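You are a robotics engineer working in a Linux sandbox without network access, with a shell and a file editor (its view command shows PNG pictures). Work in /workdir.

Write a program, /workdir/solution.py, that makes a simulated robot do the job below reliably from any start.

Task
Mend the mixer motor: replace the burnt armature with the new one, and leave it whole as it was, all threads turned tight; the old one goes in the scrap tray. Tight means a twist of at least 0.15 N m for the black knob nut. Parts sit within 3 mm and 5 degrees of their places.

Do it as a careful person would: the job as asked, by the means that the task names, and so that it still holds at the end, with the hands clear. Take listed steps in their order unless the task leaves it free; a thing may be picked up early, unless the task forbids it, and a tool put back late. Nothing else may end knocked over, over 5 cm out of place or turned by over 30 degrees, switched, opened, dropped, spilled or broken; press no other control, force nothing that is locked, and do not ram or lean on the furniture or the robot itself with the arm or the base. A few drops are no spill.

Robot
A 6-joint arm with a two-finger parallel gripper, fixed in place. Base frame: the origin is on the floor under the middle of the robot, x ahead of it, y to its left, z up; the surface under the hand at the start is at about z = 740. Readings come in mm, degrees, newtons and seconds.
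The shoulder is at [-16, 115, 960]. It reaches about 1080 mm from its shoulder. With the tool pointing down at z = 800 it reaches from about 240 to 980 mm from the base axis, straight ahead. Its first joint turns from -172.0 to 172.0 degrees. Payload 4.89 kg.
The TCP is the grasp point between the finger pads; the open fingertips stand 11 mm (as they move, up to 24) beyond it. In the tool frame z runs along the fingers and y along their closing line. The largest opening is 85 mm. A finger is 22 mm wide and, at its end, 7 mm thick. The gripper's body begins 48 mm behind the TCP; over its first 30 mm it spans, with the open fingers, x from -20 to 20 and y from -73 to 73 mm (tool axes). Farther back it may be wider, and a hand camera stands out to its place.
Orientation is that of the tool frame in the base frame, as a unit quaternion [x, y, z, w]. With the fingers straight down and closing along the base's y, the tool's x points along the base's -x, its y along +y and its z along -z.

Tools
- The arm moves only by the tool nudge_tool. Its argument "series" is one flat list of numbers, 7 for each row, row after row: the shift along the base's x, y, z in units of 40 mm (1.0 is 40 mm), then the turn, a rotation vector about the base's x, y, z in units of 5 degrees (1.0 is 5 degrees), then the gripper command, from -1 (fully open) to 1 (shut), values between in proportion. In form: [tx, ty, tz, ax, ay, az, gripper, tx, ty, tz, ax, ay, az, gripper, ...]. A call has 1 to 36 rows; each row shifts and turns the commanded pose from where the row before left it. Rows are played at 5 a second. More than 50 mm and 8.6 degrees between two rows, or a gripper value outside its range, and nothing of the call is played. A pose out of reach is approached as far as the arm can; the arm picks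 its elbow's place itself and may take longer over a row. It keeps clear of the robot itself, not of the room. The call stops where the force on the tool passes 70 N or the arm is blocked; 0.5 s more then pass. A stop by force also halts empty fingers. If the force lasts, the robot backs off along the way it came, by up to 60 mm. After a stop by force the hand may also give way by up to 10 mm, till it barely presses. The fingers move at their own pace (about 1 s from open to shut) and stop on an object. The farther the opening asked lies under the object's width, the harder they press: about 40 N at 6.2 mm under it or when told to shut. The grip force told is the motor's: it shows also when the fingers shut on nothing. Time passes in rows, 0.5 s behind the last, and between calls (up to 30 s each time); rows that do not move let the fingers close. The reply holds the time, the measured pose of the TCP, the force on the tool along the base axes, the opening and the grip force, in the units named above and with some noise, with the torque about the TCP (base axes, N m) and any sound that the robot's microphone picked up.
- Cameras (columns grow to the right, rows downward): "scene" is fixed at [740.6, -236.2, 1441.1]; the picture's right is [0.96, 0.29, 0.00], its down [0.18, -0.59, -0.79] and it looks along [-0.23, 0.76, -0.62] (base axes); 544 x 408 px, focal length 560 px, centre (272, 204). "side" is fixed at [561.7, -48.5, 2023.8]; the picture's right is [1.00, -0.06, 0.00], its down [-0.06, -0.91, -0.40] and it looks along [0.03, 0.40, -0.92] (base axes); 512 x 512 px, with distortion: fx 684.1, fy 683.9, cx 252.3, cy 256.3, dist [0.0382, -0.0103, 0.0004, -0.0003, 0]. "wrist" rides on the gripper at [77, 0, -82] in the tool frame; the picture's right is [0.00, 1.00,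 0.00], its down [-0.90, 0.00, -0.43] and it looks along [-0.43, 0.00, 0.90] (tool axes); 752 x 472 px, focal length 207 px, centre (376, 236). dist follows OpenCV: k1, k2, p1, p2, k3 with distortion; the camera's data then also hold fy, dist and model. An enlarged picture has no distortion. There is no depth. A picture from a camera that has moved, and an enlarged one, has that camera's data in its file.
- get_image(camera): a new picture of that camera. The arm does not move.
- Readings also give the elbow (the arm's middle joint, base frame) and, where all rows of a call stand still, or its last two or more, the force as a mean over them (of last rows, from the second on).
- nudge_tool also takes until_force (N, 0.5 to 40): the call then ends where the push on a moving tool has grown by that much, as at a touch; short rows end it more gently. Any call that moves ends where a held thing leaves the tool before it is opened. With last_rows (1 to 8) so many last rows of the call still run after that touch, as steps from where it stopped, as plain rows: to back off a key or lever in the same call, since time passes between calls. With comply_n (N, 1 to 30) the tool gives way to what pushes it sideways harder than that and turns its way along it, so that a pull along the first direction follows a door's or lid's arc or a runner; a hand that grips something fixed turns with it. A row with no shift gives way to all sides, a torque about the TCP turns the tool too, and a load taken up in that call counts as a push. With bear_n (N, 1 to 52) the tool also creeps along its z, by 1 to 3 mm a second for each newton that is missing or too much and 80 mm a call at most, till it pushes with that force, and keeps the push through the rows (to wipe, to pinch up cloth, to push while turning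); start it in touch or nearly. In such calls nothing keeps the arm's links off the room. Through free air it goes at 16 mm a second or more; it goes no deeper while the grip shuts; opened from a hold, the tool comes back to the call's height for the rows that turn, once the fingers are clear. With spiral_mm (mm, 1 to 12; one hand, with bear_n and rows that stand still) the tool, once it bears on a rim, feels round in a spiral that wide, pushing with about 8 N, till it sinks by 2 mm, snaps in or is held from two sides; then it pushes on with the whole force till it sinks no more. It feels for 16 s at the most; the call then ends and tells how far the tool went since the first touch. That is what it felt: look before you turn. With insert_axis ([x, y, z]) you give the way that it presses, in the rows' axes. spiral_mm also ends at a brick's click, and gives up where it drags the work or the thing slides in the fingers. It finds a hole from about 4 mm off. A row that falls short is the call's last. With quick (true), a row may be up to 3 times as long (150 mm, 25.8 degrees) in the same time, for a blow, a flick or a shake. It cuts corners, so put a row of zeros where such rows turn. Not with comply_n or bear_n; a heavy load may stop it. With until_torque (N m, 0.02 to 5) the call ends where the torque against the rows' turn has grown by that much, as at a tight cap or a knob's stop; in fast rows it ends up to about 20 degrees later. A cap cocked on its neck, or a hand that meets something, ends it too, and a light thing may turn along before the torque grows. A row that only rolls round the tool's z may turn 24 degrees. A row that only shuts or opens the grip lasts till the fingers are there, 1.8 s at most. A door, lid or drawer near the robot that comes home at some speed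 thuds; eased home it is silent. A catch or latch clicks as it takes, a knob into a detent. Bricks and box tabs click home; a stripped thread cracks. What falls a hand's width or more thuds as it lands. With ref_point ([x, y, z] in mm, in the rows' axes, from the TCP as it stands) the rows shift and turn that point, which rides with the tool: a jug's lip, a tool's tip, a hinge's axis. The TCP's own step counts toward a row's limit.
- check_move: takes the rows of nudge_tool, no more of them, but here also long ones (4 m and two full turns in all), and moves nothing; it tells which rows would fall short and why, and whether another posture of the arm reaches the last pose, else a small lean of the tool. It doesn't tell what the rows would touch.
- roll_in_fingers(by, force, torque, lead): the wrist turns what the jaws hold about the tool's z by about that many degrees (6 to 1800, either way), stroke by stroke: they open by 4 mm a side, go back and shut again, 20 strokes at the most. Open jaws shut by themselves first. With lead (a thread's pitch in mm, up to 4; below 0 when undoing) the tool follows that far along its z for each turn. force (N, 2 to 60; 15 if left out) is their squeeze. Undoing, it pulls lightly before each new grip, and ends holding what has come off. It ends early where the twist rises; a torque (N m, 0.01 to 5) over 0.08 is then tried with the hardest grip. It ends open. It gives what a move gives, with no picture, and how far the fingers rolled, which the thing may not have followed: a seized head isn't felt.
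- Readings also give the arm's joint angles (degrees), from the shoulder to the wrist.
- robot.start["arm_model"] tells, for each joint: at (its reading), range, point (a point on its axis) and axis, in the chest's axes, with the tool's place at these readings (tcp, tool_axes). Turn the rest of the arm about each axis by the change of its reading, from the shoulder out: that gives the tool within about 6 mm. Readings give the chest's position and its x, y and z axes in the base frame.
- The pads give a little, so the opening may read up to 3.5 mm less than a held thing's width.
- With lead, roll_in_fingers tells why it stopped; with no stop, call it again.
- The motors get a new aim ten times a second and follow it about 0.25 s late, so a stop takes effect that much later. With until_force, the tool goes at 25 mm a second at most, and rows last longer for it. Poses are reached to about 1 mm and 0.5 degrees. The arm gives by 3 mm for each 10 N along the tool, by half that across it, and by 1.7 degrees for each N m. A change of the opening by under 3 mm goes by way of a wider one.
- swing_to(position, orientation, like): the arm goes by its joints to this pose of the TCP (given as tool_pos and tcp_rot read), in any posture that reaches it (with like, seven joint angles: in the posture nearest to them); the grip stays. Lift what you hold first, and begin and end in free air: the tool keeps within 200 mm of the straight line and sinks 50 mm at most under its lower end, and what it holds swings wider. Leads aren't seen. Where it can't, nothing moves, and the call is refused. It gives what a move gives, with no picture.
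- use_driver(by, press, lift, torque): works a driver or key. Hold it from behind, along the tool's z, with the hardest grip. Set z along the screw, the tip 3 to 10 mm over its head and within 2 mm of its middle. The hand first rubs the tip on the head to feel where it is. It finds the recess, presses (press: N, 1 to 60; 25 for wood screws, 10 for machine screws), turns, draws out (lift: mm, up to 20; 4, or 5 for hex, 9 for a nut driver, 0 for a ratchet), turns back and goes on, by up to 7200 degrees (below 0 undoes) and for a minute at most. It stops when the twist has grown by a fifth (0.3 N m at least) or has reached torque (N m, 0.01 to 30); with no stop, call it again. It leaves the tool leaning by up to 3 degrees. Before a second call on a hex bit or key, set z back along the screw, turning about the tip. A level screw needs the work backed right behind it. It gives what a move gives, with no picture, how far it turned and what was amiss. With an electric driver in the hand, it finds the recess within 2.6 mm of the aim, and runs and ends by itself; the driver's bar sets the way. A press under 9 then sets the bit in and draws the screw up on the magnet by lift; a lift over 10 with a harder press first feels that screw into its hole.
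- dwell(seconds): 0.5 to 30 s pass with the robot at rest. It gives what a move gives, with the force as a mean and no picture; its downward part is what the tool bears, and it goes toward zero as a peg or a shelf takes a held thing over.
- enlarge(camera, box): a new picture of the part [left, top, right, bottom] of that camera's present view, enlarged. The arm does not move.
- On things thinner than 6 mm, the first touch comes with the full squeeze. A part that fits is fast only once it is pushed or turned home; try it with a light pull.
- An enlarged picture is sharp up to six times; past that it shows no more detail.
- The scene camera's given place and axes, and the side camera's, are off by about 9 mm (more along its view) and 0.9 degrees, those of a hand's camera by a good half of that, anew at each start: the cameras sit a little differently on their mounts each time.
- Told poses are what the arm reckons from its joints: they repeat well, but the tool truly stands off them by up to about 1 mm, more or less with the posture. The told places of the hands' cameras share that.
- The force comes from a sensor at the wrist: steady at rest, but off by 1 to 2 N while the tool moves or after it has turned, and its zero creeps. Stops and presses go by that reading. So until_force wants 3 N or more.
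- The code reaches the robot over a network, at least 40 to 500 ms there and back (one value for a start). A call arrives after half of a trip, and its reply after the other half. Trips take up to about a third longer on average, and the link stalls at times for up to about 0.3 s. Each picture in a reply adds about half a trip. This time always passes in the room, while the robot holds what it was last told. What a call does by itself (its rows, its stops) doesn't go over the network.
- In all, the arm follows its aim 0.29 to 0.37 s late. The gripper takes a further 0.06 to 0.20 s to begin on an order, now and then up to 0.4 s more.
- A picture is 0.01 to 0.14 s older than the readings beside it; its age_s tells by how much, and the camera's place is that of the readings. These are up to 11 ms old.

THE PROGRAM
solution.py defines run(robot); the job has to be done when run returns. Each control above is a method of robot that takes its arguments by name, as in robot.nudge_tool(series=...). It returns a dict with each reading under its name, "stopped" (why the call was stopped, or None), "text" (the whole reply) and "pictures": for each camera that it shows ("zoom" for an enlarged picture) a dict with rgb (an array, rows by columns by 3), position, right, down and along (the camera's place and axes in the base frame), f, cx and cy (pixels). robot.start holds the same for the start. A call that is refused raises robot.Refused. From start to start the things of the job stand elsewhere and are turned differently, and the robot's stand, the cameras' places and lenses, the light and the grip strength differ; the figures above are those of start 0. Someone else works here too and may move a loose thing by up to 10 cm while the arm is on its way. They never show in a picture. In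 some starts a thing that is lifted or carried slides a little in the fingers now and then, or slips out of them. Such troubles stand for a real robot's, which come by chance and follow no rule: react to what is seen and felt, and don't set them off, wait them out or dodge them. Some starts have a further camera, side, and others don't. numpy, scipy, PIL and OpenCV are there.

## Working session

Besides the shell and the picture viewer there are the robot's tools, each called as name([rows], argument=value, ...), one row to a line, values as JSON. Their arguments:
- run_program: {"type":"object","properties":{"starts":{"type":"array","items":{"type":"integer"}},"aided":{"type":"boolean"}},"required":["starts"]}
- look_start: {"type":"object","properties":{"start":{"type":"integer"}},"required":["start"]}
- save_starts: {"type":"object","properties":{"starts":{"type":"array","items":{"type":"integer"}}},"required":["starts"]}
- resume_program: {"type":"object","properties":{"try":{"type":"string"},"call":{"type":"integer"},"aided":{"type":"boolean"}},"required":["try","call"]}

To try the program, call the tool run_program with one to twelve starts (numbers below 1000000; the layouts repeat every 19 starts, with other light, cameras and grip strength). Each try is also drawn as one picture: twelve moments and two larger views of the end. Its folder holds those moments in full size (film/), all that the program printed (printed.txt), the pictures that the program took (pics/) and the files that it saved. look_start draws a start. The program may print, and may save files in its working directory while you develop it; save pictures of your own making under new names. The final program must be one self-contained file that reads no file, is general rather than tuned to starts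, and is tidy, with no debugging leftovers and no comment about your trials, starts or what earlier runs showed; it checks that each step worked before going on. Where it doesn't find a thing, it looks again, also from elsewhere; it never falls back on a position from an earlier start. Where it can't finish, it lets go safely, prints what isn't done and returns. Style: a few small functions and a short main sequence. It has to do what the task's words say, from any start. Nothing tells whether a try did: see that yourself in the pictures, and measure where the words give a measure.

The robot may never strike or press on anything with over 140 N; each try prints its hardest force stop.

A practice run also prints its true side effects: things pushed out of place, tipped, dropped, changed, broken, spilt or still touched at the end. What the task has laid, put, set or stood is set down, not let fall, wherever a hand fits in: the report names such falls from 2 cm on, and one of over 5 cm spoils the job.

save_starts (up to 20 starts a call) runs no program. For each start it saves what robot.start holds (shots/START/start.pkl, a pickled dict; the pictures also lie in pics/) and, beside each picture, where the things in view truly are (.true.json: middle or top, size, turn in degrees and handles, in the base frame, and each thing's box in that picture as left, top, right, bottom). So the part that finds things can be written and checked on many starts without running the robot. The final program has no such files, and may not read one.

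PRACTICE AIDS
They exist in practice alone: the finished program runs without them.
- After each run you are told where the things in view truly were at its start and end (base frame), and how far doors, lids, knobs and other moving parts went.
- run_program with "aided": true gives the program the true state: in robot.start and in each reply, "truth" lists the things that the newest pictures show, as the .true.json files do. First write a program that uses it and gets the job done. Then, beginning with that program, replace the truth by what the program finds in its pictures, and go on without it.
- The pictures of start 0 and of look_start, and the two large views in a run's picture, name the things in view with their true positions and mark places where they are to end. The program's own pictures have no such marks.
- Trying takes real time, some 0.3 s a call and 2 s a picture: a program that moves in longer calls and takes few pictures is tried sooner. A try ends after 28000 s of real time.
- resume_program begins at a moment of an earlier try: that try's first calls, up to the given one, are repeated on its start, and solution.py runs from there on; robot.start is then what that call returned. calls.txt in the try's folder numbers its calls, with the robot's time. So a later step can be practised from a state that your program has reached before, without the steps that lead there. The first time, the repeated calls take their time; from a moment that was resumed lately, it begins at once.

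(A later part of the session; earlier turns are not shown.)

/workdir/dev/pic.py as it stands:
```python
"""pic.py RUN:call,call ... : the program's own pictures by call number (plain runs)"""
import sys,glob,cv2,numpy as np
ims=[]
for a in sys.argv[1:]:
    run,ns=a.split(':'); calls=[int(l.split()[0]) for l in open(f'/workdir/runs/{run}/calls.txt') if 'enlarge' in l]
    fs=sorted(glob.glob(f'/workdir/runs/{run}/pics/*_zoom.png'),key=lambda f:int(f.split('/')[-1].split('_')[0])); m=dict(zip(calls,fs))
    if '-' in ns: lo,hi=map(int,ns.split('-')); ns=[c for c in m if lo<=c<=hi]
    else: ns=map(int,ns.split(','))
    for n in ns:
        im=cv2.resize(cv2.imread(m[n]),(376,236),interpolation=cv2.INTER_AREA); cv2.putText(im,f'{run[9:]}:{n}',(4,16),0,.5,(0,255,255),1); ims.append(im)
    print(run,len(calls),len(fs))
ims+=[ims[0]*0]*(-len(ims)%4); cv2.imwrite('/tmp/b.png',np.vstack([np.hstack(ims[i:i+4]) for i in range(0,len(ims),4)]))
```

run_program(starts=[57,58,59,60,61,62,63,64,65,66,67,68])

```text
start 57: the program ran to its end; ended at 1172 s after 228 calls; force stops 0; side effects: none; picture: runs/025_start57/film.png
truly, at the start (base frame, mm): new armature middle [781.0, 332.0, 803.0], turned -63.0 degrees; bearing bridge middle [574.0, 348.0, 837.0], turned -45.0 degrees; black knob nut middle [546.0, 376.0, 858.0], turned -45.0 degrees; black knob nut middle [602.0, 320.0, 858.0], turned -45.0 degrees; burnt armature middle [574.0, 348.0, 807.0], turned -45.0 degrees; mixer scrap top [617.0, 518.0, 744.0], turned 121.0 degrees; thumb nut middle [293.0, 608.0, 752.0], turned -45.0 degrees; lock nut middle [334.0, 567.0, 747.0], turned -45.0 degrees; thumb nut middle [253.0, 648.0, 752.0], turned -45.0 degrees; thumb nut middle [214.0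, 687.0, 752.0], turned -45.0 degrees; canopy middle [419.0, 638.0, 774.0], turned -45.0 degrees
truly, at the end (base frame, mm): new armature middle [574.0, 348.0, 807.0], turned -93.0 degrees; bearing bridge middle [574.0, 348.0, 837.0], turned -45.0 degrees; black knob nut middle [545.0, 376.0, 858.0], turned -74.0 degrees; black knob nut middle [602.0, 320.0, 858.0], turned -58.0 degrees; burnt armature middle [615.0, 514.0, 763.0], turned -61.0 degrees; mixer scrap top [617.0, 518.0, 744.0], turned 121.0 degrees; mixer motor frame middle [574.0, 348.0, 802.0], turned -45.0 degrees; scrap tray middle [617.0, 518.0, 755.0], turned 121.0 degrees; armature stand middle [781.0, 332.0, 749.0], turned -63.0 degrees; canopy middle [419.0, 638.0, 774.0], turned -45.0 degrees; lock nut middle [334.0, 567.0, 747.0], turned -45.0 degrees
Trouble in 'mount the bearing bridge': the bearing bridge is no longer where it was

start 58: the program ran to its end; ended at 1149 s after 223 calls; force stops 0; side effects: none; picture: runs/025_start58/film.png
truly, at the start (base frame, mm): new armature middle [646.0, 436.0, 803.0], turned -42.0 degrees; bearing bridge middle [468.0, 454.0, 837.0], turned -45.0 degrees; black knob nut middle [440.0, 482.0, 858.0], turned -45.0 degrees; black knob nut middle [496.0, 426.0, 858.0], turned -45.0 degrees; burnt armature middle [468.0, 454.0, 807.0], turned -45.0 degrees; mixer scrap top [491.0, 644.0, 744.0], turned 44.0 degrees; mixer motor frame middle [468.0, 454.0, 802.0], turned -45.0 degrees; armature stand middle [646.0, 436.0, 749.0], turned -42.0 degrees
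truly, at the end (base frame, mm): new armature middle [468.0, 453.0, 807.0], turned -87.0 degrees; bearing bridge middle [468.0, 453.0, 837.0], turned -45.0 degrees; black knob nut middle [440.0, 482.0, 858.0], turned 93.0 degrees; black knob nut middle [496.0, 425.0, 858.0], turned 135.0 degrees; burnt armature middle [501.0, 644.0, 763.0], turned -137.0 degrees; mixer scrap top [491.0, 644.0, 744.0], turned 44.0 degrees; mixer motor frame middle [468.0, 454.0, 802.0], turned -45.0 degrees; armature stand middle [646.0, 436.0, 749.0], turned -42.0 degrees; scrap tray middle [491.0, 644.0, 755.0], turned 44.0 degrees; canopy middle [313.0, 744.0, 774.0], turned -45.0 degrees; lock nut middle [228.0, 673.0, 747.0], turned -45.0 degrees

start 59: the program ran to its end; ended at 1109 s after 237 calls; force stops 0; side effects: none; picture: runs/025_start59/film.png
truly, at the start (base frame, mm): new armature middle [726.0, 390.0, 803.0], turned -70.0 degrees; bearing bridge middle [503.0, 419.0, 837.0], turned -45.0 degrees; black knob nut middle [475.0, 447.0, 858.0], turned -45.0 degrees; black knob nut middle [532.0, 390.0, 858.0], turned -45.0 degrees; burnt armature middle [503.0, 419.0, 807.0], turned -45.0 degrees; mixer scrap top [524.0, 599.0, 744.0], turned 56.0 degrees; thumb nut middle [222.0, 679.0, 752.0], turned -45.0 degrees; thumb nut middle [182.0, 718.0, 752.0], turned -45.0 degrees; thumb nut middle [143.0, 758.0, 752.0], turned -45.0 degrees; lock nut middle [263.0, 638.0, 747.0], turned -45.0 degrees; canopy middle [348.0, 709.0, 774.0], turned -45.0 degrees; capacitor carrier middle [245.0, 797.0, 748.0], turned -45.0 degrees
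truly, at the end (base frame, mm): new armature middle [503.0, 419.0, 807.0], turned -103.0 degrees; bearing bridge middle [504.0, 418.0, 837.0], turned -45.0 degrees; black knob nut middle [475.0, 447.0, 858.0], turned 108.0 degrees; black knob nut middle [531.0, 390.0, 858.0], turned 108.0 degrees; burnt armature middle [516.0, 601.0, 763.0], turned -125.0 degrees; mixer scrap top [524.0, 599.0, 744.0], turned 56.0 degrees; mixer motor frame middle [503.0, 419.0, 802.0], turned -45.0 degrees; scrap tray middle [524.0, 599.0, 755.0], turned 56.0 degrees; armature stand middle [726.0, 390.0, 749.0], turned -70.0 degrees; canopy middle [348.0, 709.0, 774.0], turned -45.0 degrees; lock nut middle [263.0, 638.0, 747.0], turned -45.0 degrees; leaflet middle [744.0, 663.0, 873.0], turned -43.0 degrees

start 60: the program ran to its end; ended at 1370 s after 286 calls; force stops 0; side effects: none; picture: runs/025_start60/film.png
truly, at the start (base frame, mm): new armature middle [785.0, 433.0, 803.0], turned -49.0 degrees; bearing bridge middle [539.0, 383.0, 837.0], turned -45.0 degrees; black knob nut middle [511.0, 412.0, 858.0], turned -45.0 degrees; black knob nut middle [567.0, 355.0, 858.0], turned -45.0 degrees; burnt armature middle [539.0, 383.0, 807.0], turned -45.0 degrees; mixer scrap top [667.0, 515.0, 744.0], turned 133.0 degrees; lock nut middle [298.0, 602.0, 747.0], turned -45.0 degrees; thumb nut middle [257.0, 643.0, 752.0], turned -45.0 degrees; canopy middle [383.0, 673.0, 774.0], turned -45.0 degrees; thumb nut middle [218.0, 683.0, 752.0], turned -45.0 degrees; thumb nut middle [178.0, 723.0, 752.0], turned -45.0 degrees; capacitor carrier middle [281.0, 762.0, 748.0], turned -45.0 degrees; mixer motor frame middle [539.0, 383.0, 802.0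], turned -45.0 degrees; shaft cap middle [429.0, 783.0, 747.0], turned -45.0 degrees; terminal block middle [383.0, 829.0, 752.0], turned -45.0 degrees
truly, at the end (base frame, mm): new armature middle [539.0, 383.0, 807.0], turned 58.0 degrees; bearing bridge middle [540.0, 383.0, 837.0], turned -45.0 degrees; black knob nut middle [511.0, 412.0, 858.0], turned 104.0 degrees; black knob nut middle [567.0, 355.0, 858.0], turned -71.0 degrees; burnt armature middle [673.0, 538.0, 763.0], turned -40.0 degrees; mixer scrap top [667.0, 515.0, 744.0], turned 133.0 degrees; mixer motor frame middle [539.0, 383.0, 802.0], turned -45.0 degrees; scrap tray middle [667.0, 515.0, 755.0], turned 133.0 degrees; canopy middle [383.0, 673.0, 774.0], turned -45.0 degrees; armature stand middle [808.0, 435.0, 749.0], turned -44.0 degrees; lock nut middle [298.0, 602.0, 747.0], turned -45.0 degrees
Trouble in 'scrap the burnt armature': the burnt armature has slipped out
Trouble in 'mount the new armature': stopped in row 8: the held thing left the tool; the commanded pose is now the measured one
Trouble in 'mount the new armature': the new armature does not sit in its place

start 61: the program ran to its end; ended at 1167 s after 236 calls; force stops 0; side effects: none; picture: runs/025_start61/film.png
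truly, at the start (base frame, mm): new armature middle [669.0, 377.0, 803.0], turned -77.0 degrees; bearing bridge middle [468.0, 383.0, 837.0], turned -45.0 degrees; black knob nut middle [440.0, 412.0, 858.0], turned -45.0 degrees; black knob nut middle [496.0, 355.0, 858.0], turned -45.0 degrees; burnt armature middle [468.0, 383.0, 807.0], turned -45.0 degrees; mixer scrap top [498.0, 594.0, 744.0], turned -15.0 degrees; mixer motor frame middle [468.0, 383.0, 802.0], turned -45.0 degrees; armature stand middle [669.0, 377.0, 749.0], turned -77.0 degrees
truly, at the end (base frame, mm): new armature middle [468.0, 384.0, 807.0], turned -110.0 degrees; bearing bridge middle [468.0, 383.0, 837.0], turned -45.0 degrees; black knob nut middle [440.0, 412.0, 858.0], turned 90.0 degrees; black knob nut middle [496.0, 355.0, 858.0], turned 114.0 degrees; burnt armature middle [481.0, 589.0, 763.0], turned -11.0 degrees; mixer scrap top [498.0, 594.0, 744.0], turned -15.0 degrees; mixer motor frame middle [468.0, 383.0, 802.0], turned -45.0 degrees; armature stand middle [669.0, 377.0, 749.0], turned -77.0 degrees; scrap tray middle [498.0, 594.0, 755.0], turned -15.0 degrees; canopy middle [313.0, 673.0, 774.0], turned -45.0 degrees; lock nut middle [228.0, 602.0, 747.0], turned -45.0 degrees
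Trouble in 'mount the bearing bridge': the fingers did not get the bearing bridge

start 62: the program ran to its end; ended at 1194 s after 232 calls; force stops 0; side effects: none; picture: runs/025_start62/film.png
truly, at the start (base frame, mm): new armature middle [744.0, 487.0, 803.0], turned -52.0 degrees; bearing bridge middle [468.0, 454.0, 837.0], turned -45.0 degrees; black knob nut middle [440.0, 482.0, 858.0], turned -45.0 degrees; black knob nut middle [496.0, 426.0, 858.0], turned -45.0 degrees; burnt armature middle [468.0, 454.0, 807.0], turned -45.0 degrees; mixer scrap top [565.0, 569.0, 744.0], turned 8.0 degrees; mixer motor frame middle [468.0, 454.0, 802.0], turned -45.0 degrees; scrap tray middle [565.0, 569.0, 755.0], turned 8.0 degrees; canopy middle [312.0, 744.0, 774.0], turned -45.0 degrees; lock nut middle [227.0, 673.0, 747.0], turned -45.0 degrees
truly, at the end (base frame, mm): new armature middle [468.0, 454.0, 807.0], turned -95.0 degrees; bearing bridge middle [469.0, 454.0, 837.0], turned -45.0 degrees; black knob nut middle [439.0, 483.0, 858.0], turned 96.0 degrees; black knob nut middle [496.0, 426.0, 858.0], turned 124.0 degrees; burnt armature middle [566.0, 561.0, 763.0], turned 5.0 degrees; mixer scrap top [565.0, 569.0, 744.0], turned 8.0 degrees; mixer motor frame middle [468.0, 454.0, 802.0], turned -45.0 degrees; scrap tray middle [565.0, 569.0, 755.0], turned 8.0 degrees; armature stand middle [744.0, 487.0, 749.0], turned -52.0 degrees; canopy middle [312.0, 744.0, 774.0], turned -45.0 degrees; lock nut middle [227.0, 673.0, 747.0], turned -45.0 degrees

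start 63: the program ran to its end; ended at 1233 s after 259 calls; force stops 0; side effects: none; picture: runs/025_start63/film.png
truly, at the start (base frame, mm): new armature middle [824.0, 438.0, 803.0], turned -48.0 degrees; bearing bridge middle [574.0, 419.0, 837.0], turned -45.0 degrees; black knob nut middle [546.0, 447.0, 858.0], turned -45.0 degrees; black knob nut middle [602.0, 390.0, 858.0], turned -45.0 degrees; burnt armature middle [574.0, 419.0, 807.0], turned -45.0 degrees; mixer scrap top [617.0, 595.0, 744.0], turned 34.0 degrees; mixer motor frame middle [574.0, 419.0, 802.0], turned -45.0 degrees
truly, at the end (base frame, mm): new armature middle [574.0, 418.0, 807.0], turned -83.0 degrees; bearing bridge middle [575.0, 418.0, 837.0], turned -45.0 degrees; black knob nut middle [546.0, 447.0, 858.0], turned 135.0 degrees; black knob nut middle [602.0, 390.0, 858.0], turned 116.0 degrees; burnt armature middle [619.0, 584.0, 763.0], turned 34.0 degrees; mixer scrap top [617.0, 595.0, 744.0], turned 34.0 degrees; mixer motor frame middle [574.0, 419.0, 802.0], turned -46.0 degrees; scrap tray middle [617.0, 595.0, 755.0], turned 34.0 degrees; armature stand middle [824.0, 438.0, 749.0], turned -48.0 degrees; canopy middle [419.0, 709.0, 774.0], turned -45.0 degrees; lock nut middle [334.0, 638.0, 747.0], turned -45.0 degrees
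Trouble in 'mount the knob nut': stopped in row 13: the held thing left the tool; the commanded pose is now the measured one

start 64: the program ran to its end; ended at 1070 s after 214 calls; force stops 0; side effects: none; picture: runs/025_start64/film.png
truly, at the start (base frame, mm): new armature middle [823.0, 426.0, 803.0], turned -44.0 degrees; bearing bridge middle [574.0, 419.0, 837.0], turned -45.0 degrees; black knob nut middle [546.0, 447.0, 858.0], turned -45.0 degrees; black knob nut middle [602.0, 390.0, 858.0], turned -45.0 degrees; burnt armature middle [574.0, 419.0, 807.0], turned -45.0 degrees; mixer scrap top [651.0, 551.0, 744.0], turned 80.0 degrees; mixer motor frame middle [574.0, 419.0, 802.0], turned -45.0 degrees
truly, at the end (base frame, mm): new armature middle [574.0, 418.0, 807.0], turned -79.0 degrees; bearing bridge middle [574.0, 418.0, 837.0], turned -45.0 degrees; black knob nut middle [546.0, 447.0, 858.0], turned 110.0 degrees; black knob nut middle [602.0, 390.0, 858.0], turned -66.0 degrees; burnt armature middle [645.0, 550.0, 763.0], turned -102.0 degrees; mixer scrap top [651.0, 551.0, 744.0], turned 80.0 degrees; mixer motor frame middle [574.0, 418.0, 802.0], turned -45.0 degrees; scrap tray middle [651.0, 551.0, 755.0], turned 80.0 degrees; armature stand middle [823.0, 426.0, 749.0], turned -44.0 degrees; canopy middle [419.0, 709.0, 774.0], turned -45.0 degrees; lock nut middle [334.0, 638.0, 747.0], turned -45.0 degrees

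start 65: the program ran to its end; ended at 1180 s after 255 calls; force stops 0; side effects: none; picture: runs/025_start65/film.png
truly, at the start (base frame, mm): new armature middle [784.0, 617.0, 803.0], turned -46.0 degrees; bearing bridge middle [503.0, 560.0, 837.0], turned -45.0 degrees; black knob nut middle [475.0, 588.0, 858.0], turned -45.0 degrees; black knob nut middle [532.0, 532.0, 858.0], turned -45.0 degrees; burnt armature middle [503.0, 560.0, 807.0], turned -45.0 degrees; mixer scrap top [446.0, 729.0, 744.0], turned 116.0 degrees
truly, at the end (base frame, mm): new armature middle [503.0, 560.0, 807.0], turned -108.0 degrees; bearing bridge middle [503.0, 560.0, 837.0], turned -45.0 degrees; black knob nut middle [475.0, 588.0, 858.0], turned -174.0 degrees; black knob nut middle [531.0, 532.0, 858.0], turned 125.0 degrees; burnt armature middle [443.0, 724.0, 763.0], turned -65.0 degrees; mixer scrap top [446.0, 729.0, 744.0], turned 116.0 degrees; mixer motor frame middle [503.0, 560.0, 802.0], turned -45.0 degrees; scrap tray middle [446.0, 729.0, 755.0], turned 116.0 degrees; armature stand middle [784.0, 617.0, 749.0], turned -46.0 degrees; canopy middle [348.0, 850.0, 774.0], turned -45.0 degrees; lock nut middle [263.0, 779.0, 747.0], turned -45.0 degrees
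Trouble in 'scrap the burnt armature': stopped in row 3: the held thing left the tool; the commanded pose is now the measured one
Trouble in 'mount the bearing bridge': the fingers did not get the bearing bridge

start 66: the program ran to its end; ended at 1123 s after 232 calls; force stops 0; side effects: none; picture: runs/025_start66/film.png
truly, at the start (base frame, mm): new armature middle [711.0, 444.0, 803.0], turned -37.0 degrees; bearing bridge middle [574.0, 489.0, 837.0], turned -45.0 degrees; black knob nut middle [546.0, 518.0, 858.0], turned -45.0 degrees; black knob nut middle [602.0, 461.0, 858.0], turned -45.0 degrees; burnt armature middle [574.0, 489.0, 807.0], turned -45.0 degrees; mixer scrap top [594.0, 630.0, 744.0], turned -124.0 degrees
truly, at the end (base frame, mm): new armature middle [574.0, 489.0, 807.0], turned -70.0 degrees; bearing bridge middle [574.0, 489.0, 837.0], turned -45.0 degrees; black knob nut middle [546.0, 518.0, 858.0], turned 92.0 degrees; black knob nut middle [602.0, 461.0, 858.0], turned 93.0 degrees; burnt armature middle [585.0, 629.0, 763.0], turned -127.0 degrees; mixer scrap top [594.0, 630.0, 744.0], turned -124.0 degrees; mixer motor frame middle [574.0, 489.0, 802.0], turned -45.0 degrees; armature stand middle [711.0, 444.0, 749.0], turned -37.0 degrees; scrap tray middle [594.0, 630.0, 755.0], turned -124.0 degrees; canopy middle [419.0, 779.0, 774.0], turned -45.0 degrees; lock nut middle [334.0, 709.0, 747.0], turned -45.0 degrees; leaflet middle [770.0, 782.0, 873.0], turned -35.0 degrees

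start 67: the program ran to its end; ended at 1345 s after 264 calls; force stops 0; side effects: none; picture: runs/025_start67/film.png
truly, at the start (base frame, mm): new armature middle [771.0, 429.0, 803.0], turned -58.0 degrees; bearing bridge middle [539.0, 454.0, 837.0], turned -45.0 degrees; black knob nut middle [510.0, 482.0, 858.0], turned -45.0 degrees; black knob nut middle [567.0, 426.0, 858.0], turned -45.0 degrees; burnt armature middle [539.0, 454.0, 807.0], turned -45.0 degrees; mixer scrap top [632.0, 601.0, 744.0], turned 28.0 degrees
truly, at the end (base frame, mm): new armature middle [539.0, 454.0, 807.0], turned -88.0 degrees; bearing bridge middle [539.0, 455.0, 837.0], turned -46.0 degrees; black knob nut middle [511.0, 483.0, 858.0], turned 95.0 degrees; black knob nut middle [567.0, 426.0, 858.0], turned 114.0 degrees; burnt armature middle [638.0, 597.0, 763.0], turned 30.0 degrees; mixer scrap top [632.0, 601.0, 744.0], turned 28.0 degrees; mixer motor frame middle [539.0, 454.0, 802.0], turned -45.0 degrees; scrap tray middle [632.0, 601.0, 755.0], turned 28.0 degrees; armature stand middle [771.0, 429.0, 749.0], turned -58.0 degrees; canopy middle [383.0, 744.0, 774.0], turned -45.0 degrees; lock nut middle [298.0, 673.0, 747.0], turned -45.0 degrees
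Trouble in 'mount the bearing bridge': stopped in row 9: the held thing left the tool; the commanded pose is now the measured one

start 68: the program ran to its end; ended at 1086 s after 239 calls; force stops 0; side effects: none; picture: runs/025_start68/film.png
truly, at the start (base frame, mm): new armature middle [787.0, 470.0, 803.0], turned -31.0 degrees; bearing bridge middle [539.0, 454.0, 837.0], turned -45.0 degrees; black knob nut middle [511.0, 482.0, 858.0], turned -45.0 degrees; black knob nut middle [567.0, 426.0, 858.0], turned -45.0 degrees; burnt armature middle [539.0, 454.0, 807.0], turned -45.0 degrees; mixer scrap top [612.0, 600.0, 744.0], turned -87.0 degrees; lock nut middle [298.0, 673.0, 747.0], turned -45.0 degrees; thumb nut middle [257.0, 714.0, 752.0], turned -45.0 degrees; thumb nut middle [218.0, 754.0, 752.0], turned -45.0 degrees; thumb nut middle [178.0, 793.0, 752.0], turned -45.0 degrees; canopy middle [383.0, 744.0, 774.0], turned -45.0 degrees; capacitor carrier middle [281.0, 832.0, 748.0], turned -45.0 degrees; mixer motor frame middle [539.0, 454.0, 802.0], turned -45.0 degrees
truly, at the end (base frame, mm): new armature middle [539.0, 454.0, 807.0], turned -63.0 degrees; bearing bridge middle [539.0, 453.0, 837.0], turned -45.0 degrees; black knob nut middle [510.0, 482.0, 858.0], turned 94.0 degrees; black knob nut middle [567.0, 426.0, 858.0], turned 111.0 degrees; burnt armature middle [602.0, 604.0, 763.0], turned -85.0 degrees; mixer scrap top [612.0, 600.0, 744.0], turned -87.0 degrees; mixer motor frame middle [538.0, 454.0, 802.0], turned -45.0 degrees; scrap tray middle [612.0, 600.0, 755.0], turned -87.0 degrees; armature stand middle [787.0, 470.0, 749.0], turned -31.0 degrees; canopy middle [383.0, 744.0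, 774.0], turned -45.0 degrees; lock nut middle [298.0, 673.0, 747.0], turned -45.0 degrees
```

```bash
cd /workdir; python dev/pic.py 020_start60:98-200
```

```text
Traceback (most recent call last):
  File "/workdir/dev/pic.py", line 5, in <module>
    run,ns=a.split(':'); calls=[int(l.split()[0]) for l in open(f'/workdir/runs/{run}/calls.txt') if 'enlarge' in l]
                                                           ~~~~^^^^^^^^^^^^^^^^^^^^^^^^^^^^^^^^^^
FileNotFoundError: [Errno 2] No such file or directory: '/workdir/runs/020_start60/calls.txt'
```

View /tmp/b.png

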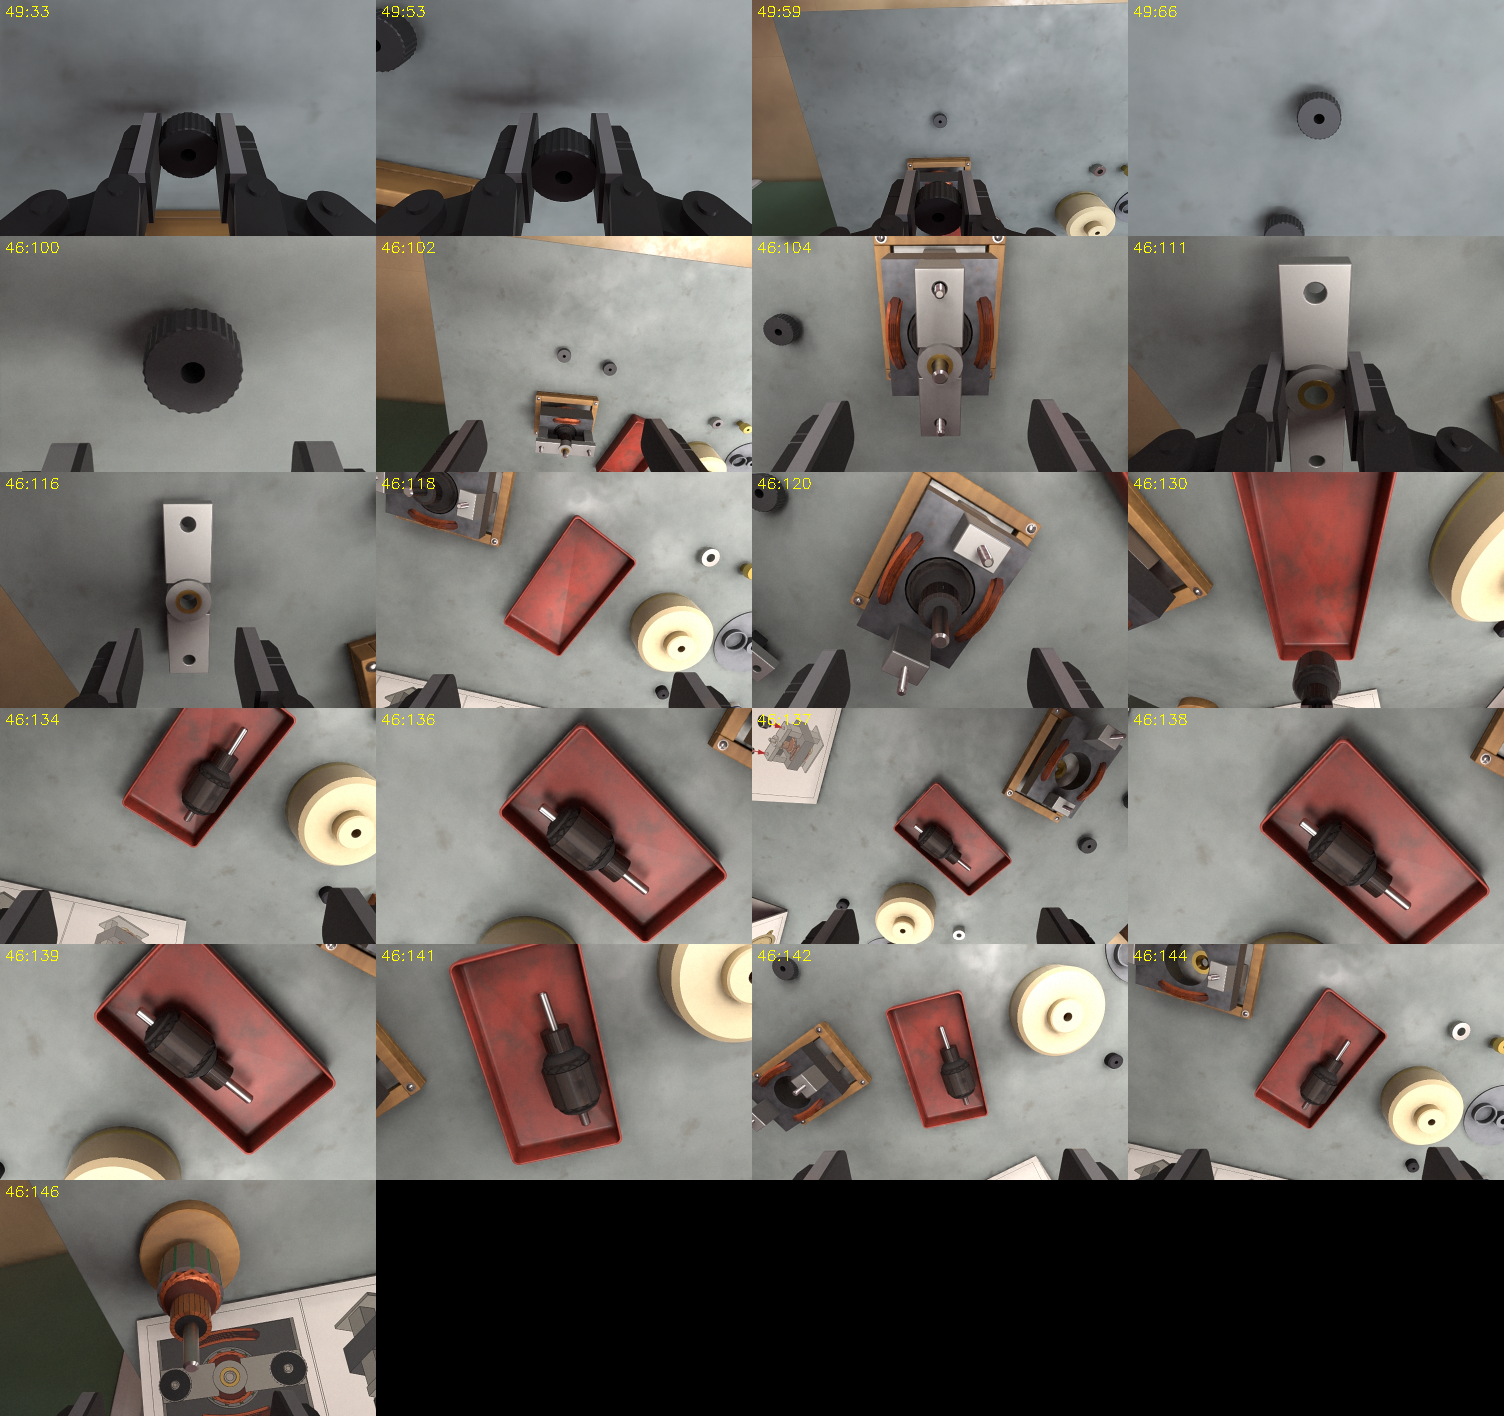

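```bash
cd /workdir && python dev/pic.py 025_start60:100-195
```

```text
025_start60 61 61
```

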